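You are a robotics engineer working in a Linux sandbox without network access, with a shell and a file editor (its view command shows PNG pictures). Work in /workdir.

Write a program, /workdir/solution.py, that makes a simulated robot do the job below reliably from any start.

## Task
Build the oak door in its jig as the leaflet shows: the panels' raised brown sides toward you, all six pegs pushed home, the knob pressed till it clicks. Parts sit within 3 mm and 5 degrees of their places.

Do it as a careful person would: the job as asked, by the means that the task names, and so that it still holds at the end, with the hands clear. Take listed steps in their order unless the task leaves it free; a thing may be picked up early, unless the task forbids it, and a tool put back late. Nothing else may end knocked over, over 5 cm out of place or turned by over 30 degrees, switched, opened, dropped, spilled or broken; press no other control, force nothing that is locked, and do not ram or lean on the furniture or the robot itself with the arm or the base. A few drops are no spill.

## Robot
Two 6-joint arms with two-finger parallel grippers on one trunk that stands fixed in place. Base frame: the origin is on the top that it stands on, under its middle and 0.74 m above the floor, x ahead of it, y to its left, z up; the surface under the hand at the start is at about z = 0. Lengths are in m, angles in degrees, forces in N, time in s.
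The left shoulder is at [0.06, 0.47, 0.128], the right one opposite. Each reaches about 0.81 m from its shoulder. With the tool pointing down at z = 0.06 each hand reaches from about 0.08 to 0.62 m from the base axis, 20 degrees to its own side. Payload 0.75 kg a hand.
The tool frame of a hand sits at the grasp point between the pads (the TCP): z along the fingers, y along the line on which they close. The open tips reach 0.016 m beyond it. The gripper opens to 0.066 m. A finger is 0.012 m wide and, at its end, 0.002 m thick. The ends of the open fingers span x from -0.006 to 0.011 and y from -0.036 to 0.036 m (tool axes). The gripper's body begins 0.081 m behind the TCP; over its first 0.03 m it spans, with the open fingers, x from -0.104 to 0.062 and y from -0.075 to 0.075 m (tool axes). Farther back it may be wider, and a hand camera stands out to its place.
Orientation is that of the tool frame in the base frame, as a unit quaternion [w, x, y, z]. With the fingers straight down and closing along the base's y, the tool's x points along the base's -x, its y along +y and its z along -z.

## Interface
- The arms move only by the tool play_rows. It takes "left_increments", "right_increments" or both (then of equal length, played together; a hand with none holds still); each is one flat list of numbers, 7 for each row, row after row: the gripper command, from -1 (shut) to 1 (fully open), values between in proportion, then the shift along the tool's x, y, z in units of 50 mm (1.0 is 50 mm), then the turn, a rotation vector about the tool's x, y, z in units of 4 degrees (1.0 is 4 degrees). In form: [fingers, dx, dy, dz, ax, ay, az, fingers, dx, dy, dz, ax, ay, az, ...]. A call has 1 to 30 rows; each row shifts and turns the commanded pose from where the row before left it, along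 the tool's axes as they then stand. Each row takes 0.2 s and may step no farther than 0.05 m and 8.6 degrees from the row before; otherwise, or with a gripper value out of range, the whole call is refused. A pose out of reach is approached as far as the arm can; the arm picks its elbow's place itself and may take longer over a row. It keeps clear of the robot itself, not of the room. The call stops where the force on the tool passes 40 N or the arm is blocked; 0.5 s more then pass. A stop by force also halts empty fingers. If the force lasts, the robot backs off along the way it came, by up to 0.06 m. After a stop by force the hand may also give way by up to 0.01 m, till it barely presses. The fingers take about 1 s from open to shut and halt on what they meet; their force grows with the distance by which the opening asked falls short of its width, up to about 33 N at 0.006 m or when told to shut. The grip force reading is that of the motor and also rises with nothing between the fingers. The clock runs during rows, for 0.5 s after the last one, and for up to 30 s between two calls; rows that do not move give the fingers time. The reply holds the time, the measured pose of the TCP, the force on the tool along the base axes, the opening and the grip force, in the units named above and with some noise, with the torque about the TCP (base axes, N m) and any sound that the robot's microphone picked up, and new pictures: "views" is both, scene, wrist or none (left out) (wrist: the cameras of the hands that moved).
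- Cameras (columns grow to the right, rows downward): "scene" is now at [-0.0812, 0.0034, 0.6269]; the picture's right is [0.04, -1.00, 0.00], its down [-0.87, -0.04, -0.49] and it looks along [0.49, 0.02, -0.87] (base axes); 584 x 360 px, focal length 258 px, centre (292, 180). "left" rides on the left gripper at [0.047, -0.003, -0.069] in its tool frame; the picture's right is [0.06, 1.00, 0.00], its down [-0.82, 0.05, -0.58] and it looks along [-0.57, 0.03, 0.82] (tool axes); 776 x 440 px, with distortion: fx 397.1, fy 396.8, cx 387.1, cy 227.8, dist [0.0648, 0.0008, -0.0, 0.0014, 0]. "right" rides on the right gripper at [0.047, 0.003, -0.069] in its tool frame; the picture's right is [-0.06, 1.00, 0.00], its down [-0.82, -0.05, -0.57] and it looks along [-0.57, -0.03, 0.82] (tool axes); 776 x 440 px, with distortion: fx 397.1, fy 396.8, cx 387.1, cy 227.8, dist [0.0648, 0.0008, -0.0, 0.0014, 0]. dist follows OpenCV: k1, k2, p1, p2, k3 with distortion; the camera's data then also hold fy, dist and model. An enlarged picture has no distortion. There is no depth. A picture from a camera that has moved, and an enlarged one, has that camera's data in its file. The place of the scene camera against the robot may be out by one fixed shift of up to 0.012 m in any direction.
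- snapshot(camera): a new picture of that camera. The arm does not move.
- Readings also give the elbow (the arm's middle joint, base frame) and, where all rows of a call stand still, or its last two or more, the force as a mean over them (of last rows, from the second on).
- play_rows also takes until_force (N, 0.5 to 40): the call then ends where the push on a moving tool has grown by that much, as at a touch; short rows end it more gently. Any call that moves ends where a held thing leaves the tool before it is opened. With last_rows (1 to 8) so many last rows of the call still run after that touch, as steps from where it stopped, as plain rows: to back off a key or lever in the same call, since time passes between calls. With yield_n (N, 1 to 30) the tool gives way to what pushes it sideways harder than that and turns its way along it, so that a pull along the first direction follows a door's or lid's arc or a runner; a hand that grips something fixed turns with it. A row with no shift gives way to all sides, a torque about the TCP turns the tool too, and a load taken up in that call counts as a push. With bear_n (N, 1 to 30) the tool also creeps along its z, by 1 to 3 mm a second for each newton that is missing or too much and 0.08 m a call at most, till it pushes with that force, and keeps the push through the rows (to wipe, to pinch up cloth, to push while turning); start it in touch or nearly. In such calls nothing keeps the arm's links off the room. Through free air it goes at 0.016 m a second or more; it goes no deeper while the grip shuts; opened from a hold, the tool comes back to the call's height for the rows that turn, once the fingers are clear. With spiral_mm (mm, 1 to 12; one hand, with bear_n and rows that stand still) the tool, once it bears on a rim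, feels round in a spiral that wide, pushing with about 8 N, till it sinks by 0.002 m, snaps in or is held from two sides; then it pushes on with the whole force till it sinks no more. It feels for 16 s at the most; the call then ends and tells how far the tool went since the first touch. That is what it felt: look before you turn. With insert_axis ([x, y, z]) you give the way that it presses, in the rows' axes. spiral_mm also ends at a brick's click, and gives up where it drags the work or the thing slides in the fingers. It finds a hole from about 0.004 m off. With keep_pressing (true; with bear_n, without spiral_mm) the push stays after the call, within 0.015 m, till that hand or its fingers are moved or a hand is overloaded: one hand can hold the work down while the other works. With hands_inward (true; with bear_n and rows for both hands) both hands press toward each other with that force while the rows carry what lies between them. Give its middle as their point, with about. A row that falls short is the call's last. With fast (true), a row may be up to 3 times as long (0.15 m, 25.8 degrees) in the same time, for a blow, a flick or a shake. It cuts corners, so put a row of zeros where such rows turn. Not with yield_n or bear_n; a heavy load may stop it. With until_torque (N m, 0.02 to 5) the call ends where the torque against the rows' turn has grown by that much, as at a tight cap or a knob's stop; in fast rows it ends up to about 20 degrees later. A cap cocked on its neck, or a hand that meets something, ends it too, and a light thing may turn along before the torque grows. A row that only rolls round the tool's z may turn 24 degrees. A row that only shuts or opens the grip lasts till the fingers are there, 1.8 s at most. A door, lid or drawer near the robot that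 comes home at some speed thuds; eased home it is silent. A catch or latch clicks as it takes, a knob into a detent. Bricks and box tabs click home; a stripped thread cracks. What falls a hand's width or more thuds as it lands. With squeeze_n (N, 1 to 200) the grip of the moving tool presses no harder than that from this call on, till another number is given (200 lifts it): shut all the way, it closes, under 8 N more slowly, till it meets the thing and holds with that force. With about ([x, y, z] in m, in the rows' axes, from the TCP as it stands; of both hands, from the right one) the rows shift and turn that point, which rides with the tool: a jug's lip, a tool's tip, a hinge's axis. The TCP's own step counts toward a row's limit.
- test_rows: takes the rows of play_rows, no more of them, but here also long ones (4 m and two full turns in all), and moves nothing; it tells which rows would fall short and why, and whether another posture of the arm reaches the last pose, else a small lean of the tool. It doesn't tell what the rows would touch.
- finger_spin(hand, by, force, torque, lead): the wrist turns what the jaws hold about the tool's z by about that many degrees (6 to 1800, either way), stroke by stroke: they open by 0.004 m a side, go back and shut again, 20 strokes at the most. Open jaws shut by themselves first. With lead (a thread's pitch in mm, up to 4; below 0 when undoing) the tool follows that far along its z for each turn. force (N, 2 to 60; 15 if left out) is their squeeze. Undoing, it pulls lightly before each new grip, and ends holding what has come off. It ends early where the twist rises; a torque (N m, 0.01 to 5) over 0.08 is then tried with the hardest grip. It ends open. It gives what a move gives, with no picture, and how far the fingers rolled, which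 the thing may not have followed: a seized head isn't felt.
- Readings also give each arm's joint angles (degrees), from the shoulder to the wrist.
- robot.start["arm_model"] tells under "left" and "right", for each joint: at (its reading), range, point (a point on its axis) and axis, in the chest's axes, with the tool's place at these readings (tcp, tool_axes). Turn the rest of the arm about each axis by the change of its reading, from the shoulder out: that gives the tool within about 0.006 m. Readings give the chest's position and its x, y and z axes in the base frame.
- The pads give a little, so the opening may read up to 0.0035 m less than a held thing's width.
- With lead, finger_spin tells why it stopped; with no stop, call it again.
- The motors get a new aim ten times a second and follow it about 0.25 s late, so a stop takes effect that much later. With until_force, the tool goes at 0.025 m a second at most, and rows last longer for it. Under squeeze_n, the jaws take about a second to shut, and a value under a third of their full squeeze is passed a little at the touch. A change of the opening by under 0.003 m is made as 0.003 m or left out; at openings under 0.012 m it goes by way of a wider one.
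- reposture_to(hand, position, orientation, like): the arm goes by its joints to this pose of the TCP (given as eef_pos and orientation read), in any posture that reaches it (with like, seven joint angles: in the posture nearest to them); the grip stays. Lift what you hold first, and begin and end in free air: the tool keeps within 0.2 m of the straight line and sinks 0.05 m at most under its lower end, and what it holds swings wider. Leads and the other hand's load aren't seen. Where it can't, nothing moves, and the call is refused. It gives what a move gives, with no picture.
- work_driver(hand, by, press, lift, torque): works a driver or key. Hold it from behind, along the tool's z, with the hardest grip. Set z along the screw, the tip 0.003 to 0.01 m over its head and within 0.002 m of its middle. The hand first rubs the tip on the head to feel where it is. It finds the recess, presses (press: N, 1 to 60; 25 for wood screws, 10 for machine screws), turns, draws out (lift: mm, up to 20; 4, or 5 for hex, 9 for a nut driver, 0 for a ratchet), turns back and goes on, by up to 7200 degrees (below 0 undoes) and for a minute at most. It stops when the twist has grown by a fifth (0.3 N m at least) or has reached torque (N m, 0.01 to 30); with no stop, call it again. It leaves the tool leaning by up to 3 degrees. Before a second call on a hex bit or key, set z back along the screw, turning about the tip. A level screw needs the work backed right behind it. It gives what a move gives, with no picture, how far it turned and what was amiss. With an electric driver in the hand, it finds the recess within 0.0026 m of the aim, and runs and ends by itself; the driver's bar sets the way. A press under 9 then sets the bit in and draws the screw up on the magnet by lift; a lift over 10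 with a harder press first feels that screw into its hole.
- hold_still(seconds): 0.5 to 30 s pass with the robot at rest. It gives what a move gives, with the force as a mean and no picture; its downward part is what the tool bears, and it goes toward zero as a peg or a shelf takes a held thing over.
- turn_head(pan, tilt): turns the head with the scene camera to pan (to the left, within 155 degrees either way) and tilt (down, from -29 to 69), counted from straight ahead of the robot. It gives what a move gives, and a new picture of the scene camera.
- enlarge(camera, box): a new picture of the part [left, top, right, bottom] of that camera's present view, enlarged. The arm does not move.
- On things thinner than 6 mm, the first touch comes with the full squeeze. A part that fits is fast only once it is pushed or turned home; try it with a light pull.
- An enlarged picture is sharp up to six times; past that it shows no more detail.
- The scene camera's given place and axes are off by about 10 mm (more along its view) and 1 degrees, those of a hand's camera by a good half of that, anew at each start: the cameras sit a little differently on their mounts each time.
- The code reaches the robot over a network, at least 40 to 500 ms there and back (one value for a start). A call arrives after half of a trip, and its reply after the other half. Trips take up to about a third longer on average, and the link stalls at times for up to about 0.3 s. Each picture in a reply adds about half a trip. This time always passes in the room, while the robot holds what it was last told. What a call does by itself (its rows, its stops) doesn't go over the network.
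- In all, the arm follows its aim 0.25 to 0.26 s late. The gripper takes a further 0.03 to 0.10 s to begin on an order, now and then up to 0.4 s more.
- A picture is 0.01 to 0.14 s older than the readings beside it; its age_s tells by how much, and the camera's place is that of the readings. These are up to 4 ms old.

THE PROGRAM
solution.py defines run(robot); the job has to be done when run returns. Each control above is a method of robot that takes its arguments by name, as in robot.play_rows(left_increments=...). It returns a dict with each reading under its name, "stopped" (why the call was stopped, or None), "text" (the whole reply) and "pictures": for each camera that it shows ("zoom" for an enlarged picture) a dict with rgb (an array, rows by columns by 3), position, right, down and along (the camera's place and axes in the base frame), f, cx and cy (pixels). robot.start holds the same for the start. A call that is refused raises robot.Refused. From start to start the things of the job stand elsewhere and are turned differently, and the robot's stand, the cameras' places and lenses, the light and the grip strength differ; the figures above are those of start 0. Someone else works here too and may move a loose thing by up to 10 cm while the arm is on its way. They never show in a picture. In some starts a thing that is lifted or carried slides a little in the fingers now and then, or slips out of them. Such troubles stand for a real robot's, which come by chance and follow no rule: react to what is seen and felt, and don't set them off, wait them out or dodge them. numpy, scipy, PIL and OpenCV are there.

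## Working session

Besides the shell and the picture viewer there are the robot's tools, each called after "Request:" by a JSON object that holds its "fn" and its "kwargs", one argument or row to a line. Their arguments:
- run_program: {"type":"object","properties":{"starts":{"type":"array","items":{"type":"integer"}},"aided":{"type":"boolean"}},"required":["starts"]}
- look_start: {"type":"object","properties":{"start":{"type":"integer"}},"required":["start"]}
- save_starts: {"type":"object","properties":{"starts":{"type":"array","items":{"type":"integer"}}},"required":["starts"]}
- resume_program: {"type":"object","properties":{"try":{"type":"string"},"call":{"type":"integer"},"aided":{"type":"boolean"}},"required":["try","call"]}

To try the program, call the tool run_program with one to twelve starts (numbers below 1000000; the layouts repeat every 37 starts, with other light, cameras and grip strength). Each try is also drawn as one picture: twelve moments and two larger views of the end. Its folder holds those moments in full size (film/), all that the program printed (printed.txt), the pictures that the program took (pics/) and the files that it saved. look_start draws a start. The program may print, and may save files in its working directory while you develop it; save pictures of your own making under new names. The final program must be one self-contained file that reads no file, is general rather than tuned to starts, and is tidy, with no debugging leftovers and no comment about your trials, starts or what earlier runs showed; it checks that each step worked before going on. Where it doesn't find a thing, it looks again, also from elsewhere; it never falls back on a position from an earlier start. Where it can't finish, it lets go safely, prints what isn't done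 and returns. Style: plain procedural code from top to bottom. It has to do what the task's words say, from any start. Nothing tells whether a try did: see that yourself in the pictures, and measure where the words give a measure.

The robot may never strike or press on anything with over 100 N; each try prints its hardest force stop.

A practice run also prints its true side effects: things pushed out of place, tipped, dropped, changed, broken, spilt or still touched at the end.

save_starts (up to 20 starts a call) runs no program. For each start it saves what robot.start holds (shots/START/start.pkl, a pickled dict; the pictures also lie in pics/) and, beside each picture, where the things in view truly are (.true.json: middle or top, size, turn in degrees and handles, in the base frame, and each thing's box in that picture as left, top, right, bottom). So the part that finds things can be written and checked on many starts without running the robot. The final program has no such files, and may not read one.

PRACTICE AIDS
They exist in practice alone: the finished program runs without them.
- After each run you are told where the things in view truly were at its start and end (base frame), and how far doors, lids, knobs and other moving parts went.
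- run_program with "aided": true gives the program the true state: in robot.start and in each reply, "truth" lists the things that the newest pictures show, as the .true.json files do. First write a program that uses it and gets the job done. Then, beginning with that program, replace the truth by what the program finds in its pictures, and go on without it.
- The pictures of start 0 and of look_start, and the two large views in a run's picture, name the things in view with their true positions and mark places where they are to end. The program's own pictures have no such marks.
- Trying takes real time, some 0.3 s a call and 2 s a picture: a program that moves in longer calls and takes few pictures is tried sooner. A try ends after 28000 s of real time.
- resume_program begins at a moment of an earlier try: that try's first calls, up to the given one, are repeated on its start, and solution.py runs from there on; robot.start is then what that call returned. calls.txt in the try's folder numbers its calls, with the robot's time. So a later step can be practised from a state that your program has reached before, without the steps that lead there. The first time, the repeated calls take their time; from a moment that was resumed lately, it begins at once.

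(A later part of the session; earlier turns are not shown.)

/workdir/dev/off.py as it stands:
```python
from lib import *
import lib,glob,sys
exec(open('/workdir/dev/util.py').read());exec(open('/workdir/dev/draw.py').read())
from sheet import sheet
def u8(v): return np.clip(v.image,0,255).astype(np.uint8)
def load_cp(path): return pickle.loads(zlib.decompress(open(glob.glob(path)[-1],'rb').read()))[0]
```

Request:
{"fn": "run_program", "kwargs": {
  "starts": [22,6,13,31,1,3,7,8,10,11,12,15],
  "aided": true
}}

```text
start 22: the program ran to its end; ended at 2790 s after 1160 calls; force stops 0; side effects: door peg4 is still touched; picture: runs/027_start22/film.png
truly, at the start (base frame, m): plain door stile middle [0.4, 0.22, 0.031], turned -90.0 degrees; knob stile middle [0.46, 0.22, 0.031], turned -90.0 degrees; end rail middle [0.342, -0.194, 0.023], turned 91.0 degrees; double-grooved rail middle [0.183, 0.053, 0.01], turned -7.0 degrees; end rail middle [0.453, -0.16, 0.01], turned 13.0 degrees; raised door panel middle [0.308, -0.3, 0.08], turned -90.0 degrees; raised door panel middle [0.383, -0.3, 0.08], turned -90.0 degrees; walnut peg middle [0.227, 0.298, 0.03], turned -90.0 degrees; walnut peg middle [0.227, 0.342, 0.03], turned -90.0 degrees; walnut peg middle [0.227, 0.388, 0.03], turned -90.0 degrees; walnut peg middle [0.227, 0.433, 0.03], turned -90.0 degrees; walnut peg middle [0.317, 0.297, 0.03], turned -90.0 degrees; walnut peg middle [0.317, 0.343, 0.03], turned -90.0 degrees; door knob middle [0.306, 0.433, 0.029], turned -90.0 degrees; door leaflet middle [0.628, -0.02, 0.133], turned -90.0 degrees
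truly, at the end (base frame, m): plain door stile middle [0.3, 0.03, 0.035], turned 90.0 degrees; knob stile middle [0.3, 0.031, 0.205], turned -90.0 degrees; end rail middle [0.3, 0.188, 0.12], turned -90.0 degrees; double-grooved rail middle [0.3, 0.031, 0.12], turned 90.0 degrees; end rail middle [0.299, -0.127, 0.12], turned 90.0 degrees; raised door panel middle [0.299, 0.11, 0.119], turned -90.0 degrees; raised door panel middle [0.298, -0.047, 0.119], turned -90.0 degrees; walnut peg middle [0.292, -0.127, 0.199], turned 100.0 degrees; walnut peg middle [0.166, -0.053, 0.019], turned -59.0 degrees; walnut peg middle [0.292, -0.127, 0.04], turned -100.0 degrees; walnut peg middle [0.293, 0.031, 0.199], turned -89.0 degrees; door knob middle [0.306, 0.433, 0.029], turned -90.0 degrees
Setback: the peg 6 can't be made out in the hand
Setback: the peg 6 can't be made out in the hand
Setback: the peg 6 can't be made out in the hand
Setback: the peg 5 is nowhere to be seen
Setback: the peg 5 is nowhere to be seen
Setback: the peg 6 can't be made out in the hand
Setback: the peg 6 can't be made out in the hand
Setback: the peg 6 can't be made out in the hand
Not done: peg 5, peg 6, knob

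start 6: the program ran to its end; ended at 2412 s after 1137 calls; force stops 0; side effects: none; picture: runs/027_start6/film.png
truly, at the start (base frame, m): plain door stile middle [0.4, 0.17, 0.031], turned -90.0 degrees; knob stile middle [0.46, 0.17, 0.031], turned -90.0 degrees; end rail middle [0.235, -0.213, 0.032], turned -178.0 degrees; double-grooved rail middle [0.082, -0.198, 0.01], turned -21.0 degrees; end rail middle [0.077, -0.316, 0.017], turned 58.0 degrees; raised door panel middle [0.308, -0.35, 0.08], turned -90.0 degrees; raised door panel middle [0.383, -0.35, 0.08], turned -90.0 degrees; walnut peg middle [0.227, 0.248, 0.03], turned -90.0 degrees; walnut peg middle [0.227, 0.293, 0.03], turned -90.0 degrees; walnut peg middle [0.227, 0.338, 0.03], turned -90.0 degrees; walnut peg middle [0.227, 0.383, 0.03], turned -90.0 degrees; walnut peg middle [0.317, 0.248, 0.03], turned -90.0 degrees; walnut peg middle [0.317, 0.293, 0.03], turned -90.0 degrees; door knob middle [0.306, 0.383, 0.029], turned -90.0 degrees; door leaflet middle [0.61, -0.128, 0.133], turned -89.0 degrees
truly, at the end (base frame, m): plain door stile middle [0.3, -0.02, 0.035], turned -90.0 degrees; knob stile middle [0.299, -0.021, 0.205], turned -90.0 degrees; end rail middle [0.3, -0.178, 0.12], turned 90.0 degrees; double-grooved rail middle [0.3, -0.021, 0.12], turned 90.0 degrees; end rail middle [0.3, 0.137, 0.12], turned -90.0 degrees; raised door panel middle [0.298, 0.058, 0.119], turned -90.0 degrees; raised door panel middle [0.298, -0.1, 0.119], turned -90.0 degrees; walnut peg middle [0.293, -0.178, 0.04], turned -93.0 degrees; walnut peg middle [0.293, -0.021, 0.04], turned -91.0 degrees; walnut peg middle [0.293, 0.137, 0.04], turned -94.0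 degrees; walnut peg middle [0.293, 0.137, 0.199], turned -88.0 degrees; walnut peg middle [0.293, -0.178, 0.199], turned 90.0 degrees; walnut peg middle [0.293, -0.021, 0.199], turned -91.0 degrees; door knob middle [0.282, -0.101, 0.207], turned -90.0 degrees
Setback: the fingers don't find the rail 3 where it was
Setback: the left arm was held back
The door is built.

start 13: the program ran to its end; ended at 2982 s after 1668 calls; force stops 1, the hardest at 45 N; side effects: none; picture: runs/027_start13/film.png
truly, at the start (base frame, m): plain door stile middle [0.4, 0.22, 0.031], turned -90.0 degrees; knob stile middle [0.46, 0.22, 0.031], turned -90.0 degrees; end rail middle [0.453, -0.425, 0.01], turned 163.0 degrees; double-grooved rail middle [0.066, -0.292, 0.01], turned -15.0 degrees; end rail middle [0.335, -0.489, 0.01], turned 49.0 degrees; raised door panel middle [0.308, -0.3, 0.08], turned -90.0 degrees; raised door panel middle [0.383, -0.3, 0.08], turned -90.0 degrees; walnut peg middle [0.227, 0.298, 0.03], turned -90.0 degrees; walnut peg middle [0.227, 0.343, 0.03], turned -90.0 degrees; walnut peg middle [0.227, 0.388, 0.03], turned -90.0 degrees; walnut peg middle [0.227, 0.433, 0.03], turned -90.0 degrees; walnut peg middle [0.317, 0.298, 0.03], turned -90.0 degrees; walnut peg middle [0.317, 0.343, 0.03], turned -90.0 degrees; door knob middle [0.306, 0.433, 0.029], turned -90.0 degrees; door leaflet middle [0.592, -0.096, 0.133], turned -93.0 degrees
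truly, at the end (base frame, m): plain door stile middle [0.3, 0.031, 0.035], turned 90.0 degrees; knob stile middle [0.3, 0.03, 0.205], turned -90.0 degrees; end rail middle [0.3, 0.188, 0.12], turned -90.0 degrees; double-grooved rail middle [0.3, 0.031, 0.12], turned 90.0 degrees; end rail middle [0.3, -0.127, 0.12], turned 90.0 degrees; raised door panel middle [0.298, 0.11, 0.119], turned -90.0 degrees; raised door panel middle [0.298, -0.048, 0.119], turned -90.0 degrees; walnut peg middle [0.292, -0.127, 0.199], turned 100.0 degrees; walnut peg middle [0.292, 0.03, 0.04], turned -92.0 degrees; walnut peg middle [0.293, 0.187, 0.199], turned -87.0 degrees; walnut peg middle [0.293, 0.188, 0.04], turned -87.0 degrees; walnut peg middle [0.292, -0.127, 0.04], turned -93.0 degrees; walnut peg middle [0.292, 0.03, 0.199], turned -91.0 degrees; door knob middle [0.283, -0.05, 0.207], turned -90.0 degrees
Setback: the fingers don't find the peg 5 where it was
Setback: the peg 5 won't go into its hole
Setback: the peg 5 won't go into its hole
Setback: the peg 5 won't go into its hole
Setback: the left arm was held back
Setback: the left arm was stopped: stopped in row 5 (left hand): the force on the tool passed its limit at 45 N (the readings are from after the stop); the commanded pose is now the measured one
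The door is built.

start 31: the program ran to its end; ended at 1993 s after 899 calls; force stops 0; side effects: none; picture: runs/027_start31/film.png
truly, at the start (base frame, m): plain door stile middle [0.331, 0.364, 0.023], turned -179.0 degrees; knob stile middle [0.51, 0.02, 0.031], turned -90.0 degrees; end rail middle [0.473, -0.087, 0.028], turned 175.0 degrees; double-grooved rail middle [0.254, -0.269, 0.01], turned 13.0 degrees; end rail middle [0.511, -0.272, 0.01], turned 1.0 degrees; raised door panel middle [0.358, -0.5, 0.08], turned -90.0 degrees; raised door panel middle [0.433, -0.5, 0.08], turned -90.0 degrees; walnut peg middle [0.277, 0.098, 0.03], turned -90.0 degrees; walnut peg middle [0.277, 0.143, 0.03], turned -90.0 degrees; walnut peg middle [0.277, 0.188, 0.03], turned -90.0 degrees; walnut peg middle [0.277, 0.233, 0.03], turned -90.0 degrees; walnut peg middle [0.367, 0.098, 0.03], turned -90.0 degrees; walnut peg middle [0.367, 0.143, 0.03], turned -90.0 degrees; door knob middle [0.356, 0.233, 0.029], turned -90.0 degrees; door leaflet middle [0.677, -0.196, 0.133], turned -89.0 degrees
truly, at the end (base frame, m): plain door stile middle [0.35, -0.169, 0.035], turned 90.0 degrees; knob stile middle [0.349, -0.169, 0.205], turned -90.0 degrees; end rail middle [0.35, -0.327, 0.12], turned 90.0 degrees; double-grooved rail middle [0.35, -0.17, 0.12], turned -90.0 degrees; end rail middle [0.35, -0.012, 0.12], turned -90.0 degrees; raised door panel middle [0.348, -0.092, 0.119], turned -90.0 degrees; raised door panel middle [0.348, -0.249, 0.119], turned -90.0 degrees; walnut peg middle [0.342, -0.327, 0.199], turned -90.0 degrees; walnut peg middle [0.342, -0.169, 0.04], turned -95.0 degrees; walnut peg middle [0.343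, -0.012, 0.04], turned -91.0 degrees; walnut peg middle [0.342, -0.012, 0.199], turned 97.0 degrees; walnut peg middle [0.342, -0.327, 0.04], turned -93.0 degrees; walnut peg middle [0.342, -0.17, 0.199], turned -91.0 degrees; door knob middle [0.332, -0.249, 0.207], turned -90.0 degrees
The door is built.

start 1: the program ran to its end; ended at 2296 s after 1073 calls; force stops 0; side effects: none; picture: runs/027_start1/film.png
truly, at the start (base frame, m): plain door stile middle [0.45, 0.17, 0.031], turned -90.0 degrees; knob stile middle [0.51, 0.17, 0.031], turned -90.0 degrees; end rail middle [0.531, -0.484, 0.01], turned -37.0 degrees; double-grooved rail middle [0.397, -0.425, 0.026], turned 90.0 degrees; end rail middle [0.194, 0.02, 0.01], turned -20.0 degrees; raised door panel middle [0.357, -0.35, 0.08], turned -90.0 degrees; raised door panel middle [0.433, -0.35, 0.08], turned -90.0 degrees; walnut peg middle [0.277, 0.248, 0.03], turned -90.0 degrees; walnut peg middle [0.277, 0.292, 0.03], turned -90.0 degrees; walnut peg middle [0.277, 0.338, 0.03], turned -90.0 degrees; walnut peg middle [0.277, 0.383, 0.03], turned -90.0 degrees; walnut peg middle [0.367, 0.247, 0.03], turned -90.0 degrees; walnut peg middle [0.367, 0.293, 0.03], turned -90.0 degrees; door knob middle [0.356, 0.383, 0.029], turned -90.0 degrees; door leaflet middle [0.671, -0.081, 0.133], turned -87.0 degrees
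truly, at the end (base frame, m): plain door stile middle [0.35, -0.02, 0.035], turned -90.0 degrees; knob stile middle [0.35, -0.02, 0.205], turned -90.0 degrees; end rail middle [0.35, -0.178, 0.12], turned 90.0 degrees; double-grooved rail middle [0.35, -0.02, 0.12], turned -90.0 degrees; end rail middle [0.35, 0.137, 0.12], turned -90.0 degrees; raised door panel middle [0.348, 0.059, 0.119], turned -90.0 degrees; raised door panel middle [0.348, -0.099, 0.119], turned -90.0 degrees; walnut peg middle [0.342, -0.178, 0.04], turned -91.0 degrees; walnut peg middle [0.343, -0.02, 0.04], turned -91.0 degrees; walnut peg middle [0.342, 0.138, 0.04], turned -92.0 degrees; walnut peg middle [0.343, 0.137, 0.199], turned -92.0 degrees; walnut peg middle [0.343, -0.178, 0.199], turned 94.0 degrees; walnut peg middle [0.343, -0.02, 0.199], turned -90.0 degrees; door knob middle [0.333, -0.1, 0.207], turned -90.0 degrees
The door is built.

start 3: the program ran to its end; ended at 1712 s after 870 calls; force stops 0; side effects: none; picture: runs/027_start3/film.png
truly, at the start (base frame, m): plain door stile middle [0.4, 0.176, 0.031], turned -90.0 degrees; knob stile middle [0.46, 0.17, 0.031], turned -90.0 degrees; end rail middle [0.079, -0.259, 0.01], turned -23.0 degrees; double-grooved rail middle [0.417, -0.236, 0.012], turned -118.0 degrees; end rail middle [0.434, -0.072, 0.01], turned 139.0 degrees; raised door panel middle [0.308, -0.35, 0.08], turned -90.0 degrees; raised door panel middle [0.383, -0.35, 0.08], turned -90.0 degrees; walnut peg middle [0.227, 0.248, 0.03], turned -90.0 degrees; walnut peg middle [0.227, 0.292, 0.03], turned -90.0 degrees; walnut peg middle [0.227, 0.338, 0.03], turned -90.0 degrees; walnut peg middle [0.227, 0.383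, 0.03], turned -90.0 degrees; walnut peg middle [0.317, 0.247, 0.03], turned -90.0 degrees; walnut peg middle [0.317, 0.293, 0.03], turned -90.0 degrees; door knob middle [0.306, 0.383, 0.029], turned -90.0 degrees; door leaflet middle [0.624, -0.08, 0.133], turned -90.0 degrees
truly, at the end (base frame, m): plain door stile middle [0.3, -0.019, 0.035], turned -90.0 degrees; knob stile middle [0.299, -0.02, 0.205], turned -90.0 degrees; end rail middle [0.299, -0.177, 0.12], turned 90.0 degrees; double-grooved rail middle [0.299, -0.019, 0.12], turned 90.0 degrees; end rail middle [0.299, 0.138, 0.12], turned -90.0 degrees; raised door panel middle [0.298, 0.06, 0.119], turned -90.0 degrees; raised door panel middle [0.298, -0.098, 0.119], turned -90.0 degrees; walnut peg middle [0.293, -0.177, 0.04], turned -92.0 degrees; walnut peg middle [0.293, -0.019, 0.04], turned -91.0 degrees; walnut peg middle [0.293, 0.138, 0.04], turned -92.0 degrees; walnut peg middle [0.292, 0.138, 0.199], turned -90.0 degrees; walnut peg middle [0.291, -0.177, 0.199], turned 102.0 degrees; walnut peg middle [0.291, -0.02, 0.199], turned -89.0 degrees; door knob middle [0.282, -0.1, 0.207], turned -90.0 degrees
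The door is built.

start 7: the program ran to its end; ended at 986 s after 164 calls; force stops 0; side effects: none; picture: runs/027_start7/film.png
truly, at the start (base frame, m): plain door stile middle [0.154, 0.107, 0.023], turned -83.0 degrees; knob stile middle [0.46, 0.17, 0.031], turned -90.0 degrees; end rail middle [0.47, -0.162, 0.01], turned -23.0 degrees; double-grooved rail middle [0.393, -0.202, 0.01], turned -30.0 degrees; end rail middle [0.538, -0.32, 0.011], turned 105.0 degrees; raised door panel middle [0.308, -0.35, 0.08], turned -90.0 degrees; raised door panel middle [0.383, -0.35, 0.08], turned -90.0 degrees; walnut peg middle [0.227, 0.248, 0.03], turned -90.0 degrees; walnut peg middle [0.227, 0.292, 0.03], turned -90.0 degrees; walnut peg middle [0.227, 0.338, 0.03], turned -90.0 degrees; walnut peg middle [0.227, 0.383, 0.03], turned -90.0 degrees; walnut peg middle [0.317, 0.247, 0.03], turned -90.0 degrees; walnut peg middle [0.317, 0.293, 0.03], turned -90.0 degrees; door knob middle [0.306, 0.383, 0.029], turned -90.0 degrees; door leaflet middle [0.624, -0.08, 0.133], turned -90.0 degrees
truly, at the end (base frame, m): plain door stile middle [0.154, 0.107, 0.023], turned -83.0 degrees; knob stile middle [0.46, 0.17, 0.031], turned -90.0 degrees; end rail middle [0.47, -0.162, 0.01], turned -23.0 degrees; double-grooved rail middle [0.393, -0.202, 0.01], turned -30.0 degrees; end rail middle [0.538, -0.32, 0.011], turned 105.0 degrees; raised door panel middle [0.308, -0.35, 0.08], turned -90.0 degrees; raised door panel middle [0.383, -0.35, 0.08], turned -90.0 degrees; walnut peg middle [0.227, 0.248, 0.03], turned -90.0 degrees; walnut peg middle [0.227, 0.292, 0.03], turned -90.0 degrees; walnut peg middle [0.227, 0.338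, 0.03], turned -90.0 degrees; walnut peg middle [0.227, 0.383, 0.03], turned -90.0 degrees; walnut peg middle [0.317, 0.247, 0.03], turned -90.0 degrees; walnut peg middle [0.317, 0.293, 0.03], turned -90.0 degrees; door knob middle [0.306, 0.383, 0.029], turned -90.0 degrees
Setback: the right arm was held back
Not done: plain stile, knob stile, panel 1, panel 2, peg 1, peg 2, peg 3, peg 4, peg 5, peg 6, knob, rail 1, rail 2, rail 3

start 8: the program ran to its end; ended at 2058 s after 911 calls; force stops 0; side effects: none; picture: runs/027_start8/film.png
truly, at the start (base frame, m): plain door stile middle [0.185, 0.291, 0.023], turned -90.0 degrees; knob stile middle [0.51, 0.32, 0.031], turned -90.0 degrees; end rail middle [0.265, -0.136, 0.044], turned 111.0 degrees; double-grooved rail middle [0.141, -0.292, 0.01], turned 14.0 degrees; end rail middle [0.12, -0.098, 0.01], turned -9.0 degrees; raised door panel middle [0.358, -0.2, 0.08], turned -90.0 degrees; raised door panel middle [0.433, -0.2, 0.08], turned -90.0 degrees; walnut peg middle [0.277, 0.398, 0.03], turned -90.0 degrees; walnut peg middle [0.277, 0.442, 0.03], turned -90.0 degrees; walnut peg middle [0.277, 0.488, 0.03], turned -90.0 degrees; walnut peg middle [0.277, 0.533, 0.03], turned -90.0 degrees; walnut peg middle [0.367, 0.397, 0.03], turned -90.0 degrees; walnut peg middle [0.367, 0.443, 0.03], turned -90.0 degrees; door knob middle [0.356, 0.533, 0.029], turned -90.0 degrees
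truly, at the end (base frame, m): plain door stile middle [0.35, 0.129, 0.035], turned 90.0 degrees; knob stile middle [0.35, 0.129, 0.205], turned -90.0 degrees; end rail middle [0.35, -0.028, 0.12], turned 90.0 degrees; double-grooved rail middle [0.35, 0.129, 0.12], turned 90.0 degrees; end rail middle [0.35, 0.287, 0.12], turned -90.0 degrees; raised door panel middle [0.348, 0.207, 0.119], turned -90.0 degrees; raised door panel middle [0.348, 0.05, 0.119], turned -90.0 degrees; walnut peg middle [0.342, -0.028, 0.04], turned -101.0 degrees; walnut peg middle [0.343, 0.129, 0.04], turned -92.0 degrees; walnut peg middle [0.342, 0.287, 0.04], turned -88.0 degrees; walnut peg middle [0.343, 0.286, 0.199], turned -86.0 degrees; walnut peg middle [0.342, -0.029, 0.199], turned -89.0 degrees; walnut peg middle [0.342, 0.129, 0.199], turned -87.0 degrees; door knob middle [0.333, 0.049, 0.207], turned -90.0 degrees
The door is built.

start 10: the program ran to its end; ended at 1726 s after 893 calls; force stops 0; side effects: none; picture: runs/027_start10/film.png
truly, at the start (base frame, m): plain door stile middle [0.45, 0.22, 0.031], turned -90.0 degrees; knob stile middle [0.51, 0.22, 0.031], turned -90.0 degrees; double-grooved rail middle [0.219, -0.057, 0.01], turned 169.0 degrees; end rail middle [0.473, -0.203, 0.012], turned 70.0 degrees; raised door panel middle [0.358, -0.3, 0.08], turned -90.0 degrees; raised door panel middle [0.433, -0.3, 0.08], turned -90.0 degrees; walnut peg middle [0.277, 0.298, 0.03], turned -90.0 degrees; walnut peg middle [0.277, 0.342, 0.03], turned -90.0 degrees; walnut peg middle [0.277, 0.388, 0.03], turned -90.0 degrees; walnut peg middle [0.277, 0.433, 0.03], turned -90.0 degrees; walnut peg middle [0.367, 0.297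, 0.03], turned -90.0 degrees; walnut peg middle [0.367, 0.343, 0.03], turned -90.0 degrees; door knob middle [0.356, 0.433, 0.029], turned -90.0 degrees; door leaflet middle [0.674, -0.03, 0.133], turned -90.0 degrees
truly, at the end (base frame, m): plain door stile middle [0.35, 0.029, 0.035], turned -90.0 degrees; knob stile middle [0.35, 0.029, 0.205], turned -90.0 degrees; end rail middle [0.35, -0.128, 0.12], turned 90.0 degrees; double-grooved rail middle [0.35, 0.029, 0.12], turned -90.0 degrees; end rail middle [0.35, 0.187, 0.12], turned -90.0 degrees; raised door panel middle [0.348, 0.108, 0.119], turned -90.0 degrees; raised door panel middle [0.348, -0.049, 0.119], turned -90.0 degrees; walnut peg middle [0.342, -0.128, 0.199], turned 98.0 degrees; walnut peg middle [0.343, 0.029, 0.04], turned -92.0 degrees; walnut peg middle [0.341, 0.186, 0.199], turned -89.0 degrees; walnut peg middle [0.342, 0.187, 0.04], turned -86.0 degrees; walnut peg middle [0.342, -0.128, 0.04], turned -100.0 degrees; walnut peg middle [0.342, 0.029, 0.199], turned -89.0 degrees; door knob middle [0.332, -0.051, 0.207], turned -90.0 degrees
The door is built.

start 11: the program ran to its end; ended at 1974 s after 841 calls; force stops 0; side effects: none; picture: runs/027_start11/film.png
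truly, at the start (base frame, m): plain door stile middle [0.4, 0.17, 0.031], turned -90.0 degrees; knob stile middle [0.46, 0.17, 0.031], turned -90.0 degrees; end rail middle [0.468, -0.248, 0.01], turned -148.0 degrees; double-grooved rail middle [0.15, -0.052, 0.01], turned -151.0 degrees; end rail middle [0.406, -0.446, 0.081], turned 39.0 degrees; raised door panel middle [0.308, -0.35, 0.08], turned -90.0 degrees; raised door panel middle [0.382, -0.349, 0.08], turned -90.0 degrees; walnut peg middle [0.227, 0.248, 0.03], turned -90.0 degrees; walnut peg middle [0.227, 0.293, 0.03], turned -90.0 degrees; walnut peg middle [0.227, 0.338, 0.03], turned -90.0 degrees; walnut peg middle [0.227, 0.383, 0.03], turned -90.0 degrees; walnut peg middle [0.317, 0.248, 0.03], turned -90.0 degrees; walnut peg middle [0.317, 0.293, 0.03], turned -90.0 degrees; door knob middle [0.306, 0.383, 0.029], turned -90.0 degrees; door leaflet middle [0.624, -0.08, 0.133], turned -90.0 degrees
truly, at the end (base frame, m): plain door stile middle [0.3, -0.019, 0.035], turned -90.0 degrees; knob stile middle [0.299, -0.019, 0.205], turned -90.0 degrees; end rail middle [0.299, -0.177, 0.12], turned 90.0 degrees; double-grooved rail middle [0.299, -0.019, 0.12], turned -90.0 degrees; end rail middle [0.299, 0.138, 0.12], turned -90.0 degrees; raised door panel middle [0.298, 0.059, 0.119], turned -90.0 degrees; raised door panel middle [0.298, -0.098, 0.119], turned -90.0 degrees; walnut peg middle [0.293, -0.177, 0.04], turned -93.0 degrees; walnut peg middle [0.293, -0.02, 0.04], turned -90.0 degrees; walnut peg middle [0.292, 0.138, 0.04], turned -90.0 degrees; walnut peg middle [0.292, 0.138, 0.199], turned -93.0 degrees; walnut peg middle [0.292, -0.177, 0.199], turned 91.0 degrees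; walnut peg middle [0.292, -0.019, 0.199], turned -92.0 degrees; door knob middle [0.282, -0.099, 0.207], turned -90.0 degrees
The door is built.

start 12: the program ran to its end; ended at 1925 s after 861 calls; force stops 0; side effects: none; picture: runs/027_start12/film.png
truly, at the start (base frame, m): plain door stile middle [0.271, 0.014, 0.023], turned -91.0 degrees; knob stile middle [0.51, 0.22, 0.031], turned -90.0 degrees; end rail middle [0.152, 0.1, 0.01], turned -161.0 degrees; double-grooved rail middle [0.544, -0.391, 0.01], turned 173.0 degrees; end rail middle [0.267, -0.228, 0.045], turned 87.0 degrees; raised door panel middle [0.358, -0.3, 0.08], turned -90.0 degrees; raised door panel middle [0.433, -0.3, 0.08], turned -90.0 degrees; walnut peg middle [0.277, 0.298, 0.03], turned -90.0 degrees; walnut peg middle [0.277, 0.342, 0.03], turned -90.0 degrees; walnut peg middle [0.277, 0.388, 0.03], turned -90.0 degrees; walnut peg middle [0.277, 0.433, 0.03], turned -90.0 degrees; walnut peg middle [0.367, 0.297, 0.03], turned -90.0 degrees; walnut peg middle [0.367, 0.343, 0.03], turned -90.0 degrees; door knob middle [0.356, 0.433, 0.029], turned -90.0 degrees; door leaflet middle [0.673, -0.026, 0.133], turned -88.0 degrees
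truly, at the end (base frame, m): plain door stile middle [0.35, 0.03, 0.035], turned -90.0 degrees; knob stile middle [0.349, 0.03, 0.205], turned -90.0 degrees; end rail middle [0.35, 0.188, 0.12], turned -90.0 degrees; double-grooved rail middle [0.35, 0.031, 0.12], turned -90.0 degrees; end rail middle [0.35, -0.127, 0.12], turned 90.0 degrees; raised door panel middle [0.348, 0.109, 0.119], turned -90.0 degrees; raised door panel middle [0.348, -0.048, 0.119], turned -90.0 degrees; walnut peg middle [0.342, -0.128, 0.199], turned 102.0 degrees; walnut peg middle [0.343, 0.031, 0.04], turned -91.0 degrees; walnut peg middle [0.342, 0.187, 0.199], turned -90.0 degrees; walnut peg middle [0.343, 0.188, 0.04], turned -89.0 degrees; walnut peg middle [0.343, -0.127, 0.04], turned -99.0 degrees; walnut peg middle [0.342, 0.03, 0.199], turned -88.0 degrees; door knob middle [0.332, -0.05, 0.207], turned -90.0 degrees
The door is built.

start 15: the program ran to its end; ended at 627 s after 265 calls; force stops 0; side effects: none; picture: runs/027_start15/film.png
truly, at the start (base frame, m): plain door stile middle [0.45, 0.27, 0.031], turned -90.0 degrees; knob stile middle [0.51, 0.27, 0.031], turned -90.0 degrees; end rail middle [0.202, 0.038, 0.01], turned -56.0 degrees; double-grooved rail middle [0.456, -0.069, 0.01], turned 170.0 degrees; end rail middle [0.536, -0.045, 0.01], turned 178.0 degrees; raised door panel middle [0.358, -0.25, 0.08], turned -90.0 degrees; raised door panel middle [0.433, -0.25, 0.08], turned -90.0 degrees; walnut peg middle [0.277, 0.348, 0.03], turned -90.0 degrees; walnut peg middle [0.277, 0.392, 0.03], turned -90.0 degrees; walnut peg middle [0.277, 0.438, 0.03], turned -90.0 degrees; walnut peg middle [0.277, 0.483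, 0.03], turned -90.0 degrees; walnut peg middle [0.367, 0.347, 0.03], turned -90.0 degrees; walnut peg middle [0.367, 0.393, 0.03], turned -90.0 degrees; door knob middle [0.356, 0.483, 0.029], turned -90.0 degrees
truly, at the end (base frame, m): plain door stile middle [0.35, 0.081, 0.035], turned 90.0 degrees; knob stile middle [0.51, 0.27, 0.031], turned -90.0 degrees; end rail middle [0.35, 0.238, 0.12], turned -90.0 degrees; double-grooved rail middle [0.35, 0.081, 0.12], turned -90.0 degrees; end rail middle [0.536, -0.045, 0.01], turned 178.0 degrees; raised door panel middle [0.358, -0.25, 0.08], turned -90.0 degrees; raised door panel middle [0.433, -0.25, 0.08], turned -90.0 degrees; walnut peg middle [0.277, 0.348, 0.03], turned -90.0 degrees; walnut peg middle [0.277, 0.392, 0.03], turned -90.0 degrees; walnut peg middle [0.277, 0.438, 0.03], turned -90.0 degrees; walnut peg middle [0.277, 0.483, 0.03], turned -90.0 degrees; walnut peg middle [0.367, 0.347, 0.03], turned -90.0 degrees; walnut peg middle [0.367, 0.393, 0.03], turned -90.0 degrees; door knob middle [0.356, 0.483, 0.029], turned -90.0 degrees
Setback: no hand can bring the rail 1 to its place
Setback: no hand can bring the rail 1 to its place
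Setback: no hand can bring the rail 1 to its place
Setback: no hand can bring the rail 1 to its place
Setback: no hand can bring the rail 1 to its place
Setback: no hand can bring the rail 1 to its place
Setback: no hand can bring the rail 1 to its place
Setback: no hand can bring the rail 1 to its place
Not done: knob stile, panel 1, panel 2, peg 1, peg 2, peg 3, peg 4, peg 5, peg 6, knob, rail 1
```

```bash
cd /workdir; ./py dev/sumry.py 027 50 | cut -c1-700; echo; tail -22 runs/027_start7/log.txt | cut -c1-160 | sed 's/ sd \[.*//'
```

```text
== start1 1072/2292 END n=13 
    1058 ~ snap 
== start3 869/1709 END n=13 walnut[-2, 0, 0] walnut[-2, -1, 0]
    848 ~ snap 
== start6 1136/2409 END n=13 
    409 ! fingers don't find the rail 3 where it was | 1042 ! left arm was held back | 1121 ~ snap 
== start7 163/986 END n=13 knob s[306, 63, -162] end ra[316, -112, -98] double[239, -309, -98] end ra[384, -270, -97] raised[156, -378, -28] raised[231, -378, -28] walnut[80, -16, 2] walnut[80, 28, 2] walnut[80, 74, 2] walnut[80, 118, 2] walnut[170, -18, 2] walnut[170, 28, 2] door k[169, 356, -166]
== start8 910/2053 END n=13 
    895 ~ snap 
== start10 892/1722 END n=13 walnut[-2, 0, 0]
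    877 ~ snap 
== start11 840/1970 END n=13 
    818 ~ snap 
== start12 860/1920 END n=13 
    845 ~ snap 
== start13 1667/2980 END n=13 
    748 ! fingers don't find the peg 5 where it was | 980 ! peg 5 won't go into its hole | 1205 ! peg 5 won't go into its hole | 1426 ! peg 5 won't go into its hole | 1475 ! left arm was held back | 1523 STOP stopped in row 5 (left hand): the force  | 1524 ! left arm was stopped: stopped in row 5 (lef | 1644 ~ snap 
== start15 264/537 END n=13 knob s[160, 189, -174] end ra[186, 32, -110] raised[10, -252, -40] raised[85, -252, -40] walnut[-66, 110, -10] walnut[-66, 154, -10] walnut[-66, 200, -10] walnut[-66, 244, -10] walnut[24, 108, -10] walnut[24, 154, -10] door k[23, 482, -178]
    96 SETBACK no hand can bring the rail 1 to its pla | 216 SETBACK no hand can bring the rail 1 to its pl | 224 SETBACK no hand can bring the rail 1 to its pl | 232 SETBACK no hand can bring the rail 1 to its pl | 240 SETBACK no hand can bring the rail 1 to its pl | 248 SETBACK no hand can bring the rail 1 to its pl | 256 SETBACK no hand can bring the rail 1 to its pl | 264 SETBACK no hand can bring the rail 1 to its pl 
== start22 1159/2789 END n=11 walnut[-128, 74, -22] door k[23, 483, -178]
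    961 ! peg 6 can't be made out in the hand | 976 ! peg 6 can't be made out in the hand | 990 ! peg 6 can't be made out in the hand | 1047 ! peg 5 is nowhere to be seen | 1101 ! peg 5 is nowhere to be seen | 1143 ! peg 6 can't be made out in the hand | 1157 ! peg 6 can't be made out in the hand 
== start31 898/1986 END n=13 
    884 ~ snap 

138/831 seek rail 2 [536 -272 12] [632 -218 95] (np.float64(-0.27), 0.05, 552, True)
138/831 seek rail 2 [352 -264 12] [359 -155 187] (np.float64(-0.44), 0.08, 588, True)
138/831 seek rail 2 [-16 -48 12] None None
138/831 seek rail 2 [-56 400 12] None None
138/831 seek rail 2 [-16 40 12] None None
145/879 seek rail 2 [624 -272 12] [649 -204 74] (np.float64(-0.31), 0.03, 402, True)
145/879 seek rail 2 [536 -272 12] [632 -218 95] (np.float64(-0.27), 0.05, 552, True)
145/879 seek rail 2 [352 -264 12] [359 -155 187] (np.float64(-0.44), 0.08, 588, True)
145/879 seek rail 2 [40 -16 12] None None
145/879 seek rail 2 [-56 400 12] None None
145/879 seek rail 2 [-56 -24 12] None None
149/926 held back [126.58 21.26 68.03 -12.68 89.91 98.95] [6.78 8.06 1.31 -5.95 -4.21 15.03]
151/929 held back [123.34 23.22 69.67 -12.83 85.28 109.53] [1.24 2.51 0.49 -0.22 -1.69 1.23]
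153/931 held back [125.06 15.83 70.71 -9.02 95.33 66.69] [2.3 -3.82 0.91 2.82 6.83 -32.69]
158/937 seek rail 2 [624 -272 12] [649 -204 74] (np.float64(-0.31), 0.03, 402, True)
158/937 seek rail 2 [536 -272 12] [632 -218 95] (np.float64(-0.27), 0.05, 552, True)
158/937 seek rail 2 [352 -264 12] [366 -154 182] (np.float64(-0.43), 0.09, 586, True)
158/937 seek rail 2 [-56 -24 12] None None
158/937 seek rail 2 [-56 400 12] None None
158/937 seek rail 2 [40 -8 12] None None
160/973 held back [-10 -28 105 0 95 0] [-151.99 -12.71 -19.38 12.31 47.29 -164.8]
163/986 END
```

```bash
cd /workdir && grep -v "^[0-9/]*   fit" runs/027_start7/log.txt | sed 's/np.float..//' | cut -c1-130 | awk 'NR<=48'; grep -c seek runs/027_start7/log.txt; ls runs/027_start7/ | head -20; ls runs/027_start7/pics | head -12
```

```text
13/18 leaflet [519.25 -41.92] 0.25 0.43
13/18 leaflet [543.86 -92.71] 0.26 0.41
13/18 leaflet [625.38 -78.51] 0.68 0.45
13/18 leaflet [625.41 -78.67] 0.69 0.41
13/18 leaflet [685.56 -69.41] 0.47 0.35
13/18 leaflet [730.72 -315.9] 0.38 0.42
13/18 leaflet [773.31 493.93] 0.12 0.48
13/18 leaflet [810.94 424.87] 0.68 0.54
13/18 kit [295.76 -21.77 0] leaflet [810.94 424.87 -0]
45/124 seek plain stile [393.31 169.5 30.5] [394 172 29] ((-1.7), 0.07, 1023, True)
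45/124 seek plain stile [480 -160 12] [523 -88 6] ((-0.08), 0.13, 750, True)
45/124 seek plain stile [528 -288 12] [485 -202 151] ((-0.12), 0.07, 174, True)
45/124 seek plain stile [360 -240 12] [343 -118 132] ((-0.09), 0.13, 379, True)
45/124 seek plain stile [136 168 12] [148 104 23] ((1.1), 0.86, 851, True)
45/124 seek rail 1 [480 -160 12] [420 -165 21] ((-0.07), 0.15, 452, True)
45/124 seek rail 1 [528 -288 12] [571 -292 33] ((0.07), 0.22, 224, True)
45/124 seek rail 1 [360 -240 12] [403 -163 53] ((-0.06), 0.13, 357, True)
45/124 seek rail 1 [624 -296 12] [528 -253 20] ((0.03), 0.13, 286, True)
45/124 seek rail 1 [504 96 12] [491 112 93] ((-0.07), 0.13, 222, True)
45/124 seek rail 1 [488 -64 12] [455 -138 19] ((-0.05), 0.13, 543, True)
50/167 seek rail 1 [480 -160 12] [420 -165 21] ((-0.07), 0.15, 452, True)
50/167 seek rail 1 [528 -288 12] [571 -292 33] ((0.07), 0.22, 224, True)
50/167 seek rail 1 [360 -240 12] [403 -162 53] ((-0.07), 0.11, 361, True)
50/167 seek rail 1 [624 -296 12] [528 -253 20] ((0.03), 0.13, 286, True)
50/167 seek rail 1 [504 96 12] [491 112 93] ((-0.07), 0.13, 222, True)
50/167 seek rail 1 [488 -64 12] [455 -138 19] ((-0.05), 0.13, 543, True)
55/203 seek rail 1 [480 -160 12] [420 -165 21] ((-0.07), 0.15, 452, True)
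55/203 seek rail 1 [528 -288 12] [526 -251 22] ((0.03), 0.13, 286, True)
55/203 seek rail 1 [360 -240 12] [403 -162 53] ((-0.07), 0.11, 361, True)
55/203 seek rail 1 [504 96 12] [491 112 93] ((-0.07), 0.13, 222, True)
55/203 seek rail 1 [624 -288 12] [519 -256 22] ((0.05), 0.18, 289, True)
55/203 seek rail 1 [488 -64 12] [455 -138 19] ((-0.05), 0.13, 543, True)
61/244 seek rail 1 [480 -160 12] [420 -165 21] ((-0.07), 0.15, 452, True)
61/244 seek rail 1 [528 -288 12] [526 -251 22] ((0.03), 0.13, 286, True)
61/244 seek rail 1 [360 -240 12] [403 -162 53] ((-0.07), 0.11, 361, True)
61/244 seek rail 1 [504 96 12] [491 112 93] ((-0.07), 0.13, 222, True)
61/244 seek rail 1 [624 -288 12] [519 -256 22] ((0.05), 0.18, 289, True)
61/244 seek rail 1 [488 -64 12] [455 -138 19] ((-0.05), 0.13, 543, True)
68/286 seek rail 1 [480 -152 12] [454 -159 19] ((0.14), 0.21, 426, True)
68/286 seek rail 1 [536 -304 12] [533 -217 104] ((-0.18), 0.06, 197, True)
68/286 seek rail 1 [376 -224 12] [432 -160 19] ((-0.07), 0.14, 482, True)
68/286 seek rail 1 [504 96 12] [550 96 59] ((-0.22), 0.08, 278, True)
68/286 seek rail 1 [592 -208 12] [542 -220 97] ((-0.17), 0.06, 218, True)
68/286 seek rail 1 [496 -64 12] [484 -116 28] ((-0.13), 0.13, 382, True)
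73/324 seek rail 1 [432 -176 12] [435 -162 21] ((-0.15), 0.11, 476, True)
73/324 seek rail 1 [544 -304 12] [596 -237 66] ((-0.26), 0.03, 316, True)
73/324 seek rail 1 [536 -136 12] [586 -182 64] ((-0.11), 0.09, 354, True)
73/324 seek rail 1 [512 104 12] [597 52 51] ((-0.16), 0.09, 252, True)
132
calls.txt
film
film.png
find_rail1_104.pkl
log.txt
moves.pkl
pics
printed.txt
solution.py
truth.pkl
000_left.json
000_left.png
000_right.json
000_right.png
000_scene.json
000_scene.png
008_scene.json
008_scene.png
009_zoom.json
009_zoom.png
010_zoom.json
010_zoom.png
```

View /workdir/runs/027_start7/film.png

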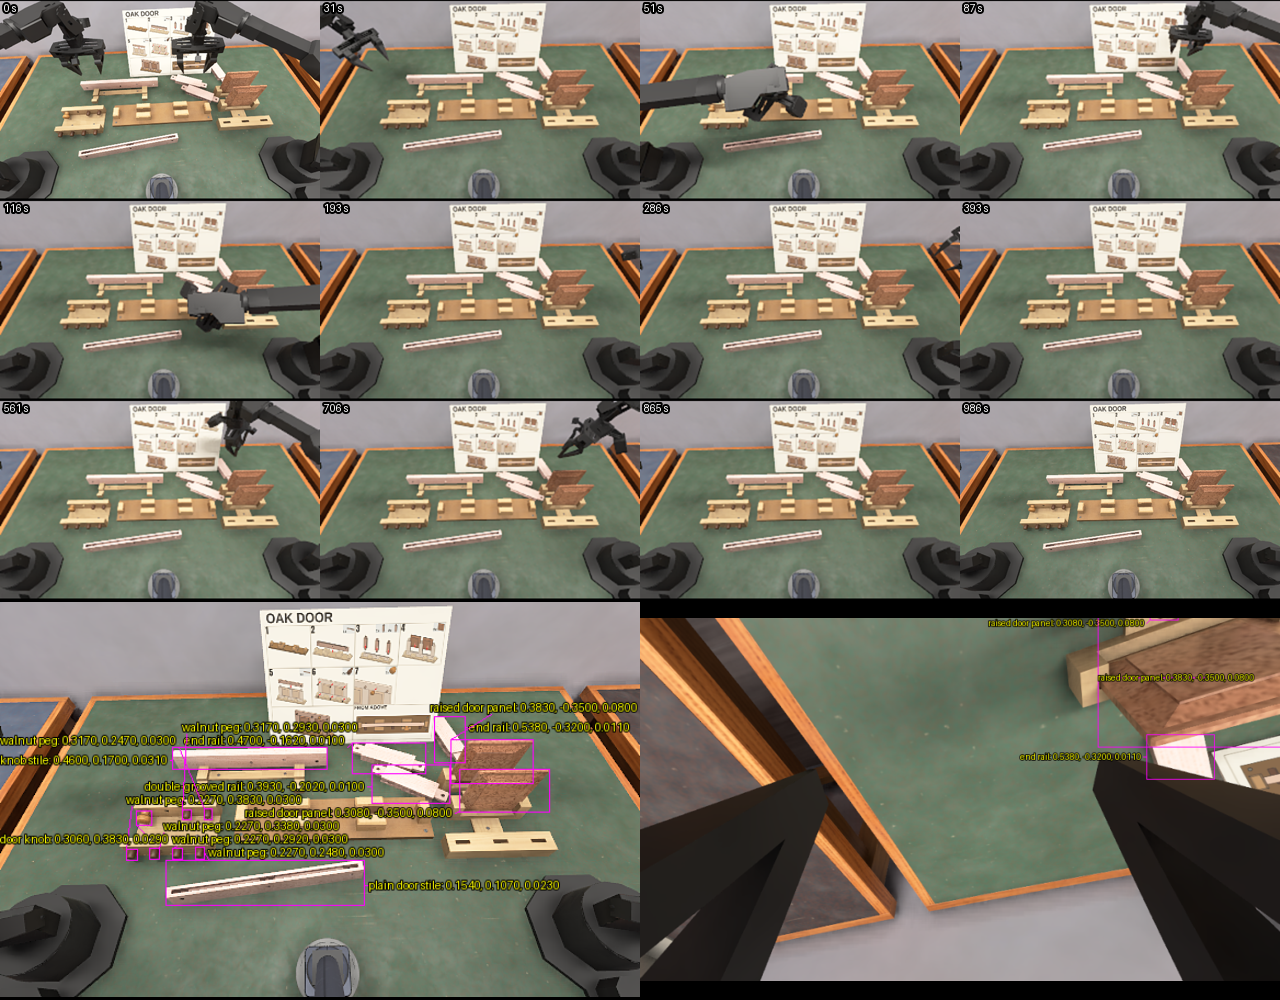

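```bash
cd /workdir && ls dev/ /tmp/*.py | tr '\n' ' '; cat dev/leaf*.py 2>/dev/null | head -50
```

```text
/tmp/a.py /tmp/acc.py /tmp/c1.py /tmp/c2.py /tmp/c3.py /tmp/c4.py /tmp/ih.py /tmp/k.py /tmp/o.py /tmp/p1.py /tmp/state.py /tmp/t.py /tmp/t1.py  dev/: arm1.py arm2.py collect1.py collect2.py collect3.py collect4.py draw.py ed.py exp1.py exp2.py exp3.py exp4.py exp5.py feeds.sh fing.py fing2.py geo1.py geo2.py geo3.py geo4.py jstat.py loc2.py mock0.py mock1.py off.py only_survey.py pegplan.py pegtab.py pegwhy.py pegwhy2.py pegwhy3.py pgeo.py pushan.py rel.py resume.py selfc.py sheet.py shifts.py simple.py snaps.py sumry.py synth.py util.py why.py 
```

```bash
cd /workdir && cat /tmp/t.py | head -50; cat src/d_kit.py | sed -n 60,102p; cat runs/027_start7/pics/009_zoom.json | head -c 900; cat runs/027_start7/calls.txt | sed -n 1,16p | cut -c1-150
```

```text
from off import *
import time
for cp in ('016_start18/cp_setback_702','016_start19/cp_setback_736'):
    cell=load_cp(f'runs/{cp}.bin')
    for part in [p for p in cell.pegs+[cell.knob] if not p.done]:
        t=time.time();seats=seats_for(cell,part);takes,puts=direct_plans(cell,part,seats)
        ang=lambda k:round(math.degrees(math.asin(part.grips[k].pose[0,2])))
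        print(part.name,np.round(place(part)[:3,3]/MM),'take',{h:sorted({ang(k) for k in takes[h]}) for h in HANDS},'\n   put',{h:sorted({ang(k) for k in puts[h]}) for h in HANDS},[np.round(s.poses[0][1:3,3]/MM) for s in seats],round(time.time()-t))
        t=time.time();p=table_plan(cell,part,takes,puts);print('   table',p and p.merit,round(time.time()-t))

def rail_shape(grooves):
    """grooves: the sides (-1, 1) along y that have one."""
    solids = [box(xs, (-22.5, 22.5), (-62.5, 62.5), OAK) for xs in ((-9.5, -3.8), (3.8, 9.5))]
    solids.append(box((-3.8, 3.8), [side * (13.5 if side in grooves else 22.5) for side in (-1, 1)], (-62.5, 62.5), OAK))
    for end in (-1, 1):
        solids.append(solid(corners_of((-3.5, 3.5), (-13.5, 13.5), (62.5 * end, 86.5 * end))
                            + corners_of((-1.9, 1.9), (-11.2, 11.2), [90.5 * end]), OAK))
    return shape(solids, [(0, z, 4.4, x) for z in (-79.5, 79.5) for x in (-3.5, 3.5)])


def panel_shape():
    return shape([solid(corners_of((-3.2, 3.2), (-64, 64), (-67.5, 67.5)) + corners_of((-2, 2), (-62.7, 62.7), (-70.5, 70.5)), BURL),
                  solid(corners_of([-3.2], (-54.5, 54.5), (-61, 61)) + corners_of([-7.5], (-38.5, 38.5), (-45, 45)), BURL),
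                  box((-9, -7.5), (-38.3, 38.3), (-44.8, 44.8), BURL), box((3.2, 5.1), (-54, 54), (-60.4, 60.4), OAK)])


def peg_shape():
    """The origin is where the head meets the shank."""
    return shape([turned_solid([(-18, 5.8), (-16.7, 7.1), (-15.5, 7.5), (0, 7.5)], WALNUT),
                  turned_solid([(0, 3.9), (20, 3.9), (24, 2)], WALNUT, 16)])


def knob_shape():
    head = [(-26, 3), (-25.4, 7.5), (-24.2, 10.8), (-22.6, 12.5), (-20.8, 13.1), (-14.8, 13.1), (-8.8, 7.3)]
    return shape([turned_solid(head, BRASS), turned_solid([(-8.8, 7.3), (-6, 7.3)], BRASS),
                  turned_solid([(-6, 7.3), (-1, 9), (0, 9)], BRASS), turned_solid([(0, 3.9), (11, 3.9)], BRASS)])


def leaflet_shape():
    """A tent of card, in slices so that boxes round them fit it closely."""
    def level(z):
        return corners_of(about(0, 96.5 - 95 * z / 265), (-210, 210), [z])
    return shape([solid(level(z) + level(z + 53), PAPER) for z in range(0, 265, 53)])


FIXTURES = {"jig": (jig_shape(), (0, 0, 0)), "peg rack": (peg_rack_shape(), (-0.075, 0.335, 0)),
            "stile rack": (stile_rack_shape(), (0.13, 0.19, 0)), "stand": (stand_shape(), (0.01, -0.33, 0))}
PEG_HOMES = [(x, 0.2675 + 0.045 * i) for i in range(4) for x in (0.015, -0.075) if i < 2 or x < 0]
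PLAIN_STILE, KNOB_STILE = stile_shape(1), stile_shape(-1, -80)
RAILS = {grooves: rail_shape(grooves) for grooves in ((), (-1,), (1,), (-1, 1))}
PANEL, PEG, KNOB, LEAFLET = panel_shape(), peg_shape(), knob_shape(), leaflet_shape()

{"position": [-0.0739, -0.0001, 0.6338], "right": [-0.0015, -1.0, 0.0], "down": [-0.8297, 0.0013, -0.5582], "along": [0.5582, -0.0008, -0.8297], "f": 295.9, "cx": 292.0, "cy": 180.0, "age_s": 0.115}1 6.6 s play_rows
2 7.4 s reposture_to
3 14.1 s play_rows
4 16.5 s play_rows
5 17.3 s reposture_to
6 18.4 s turn_head
7 18.6 s enlarge
8 21.6 s enlarge
9 21.7 s enlarge
10 21.9 s enlarge
11 22.0 s enlarge
12 22.1 s enlarge
13 22.3 s enlarge
14 30.9 s play_rows
15 31.0 s enlarge
16 38.2 s play_rows
```

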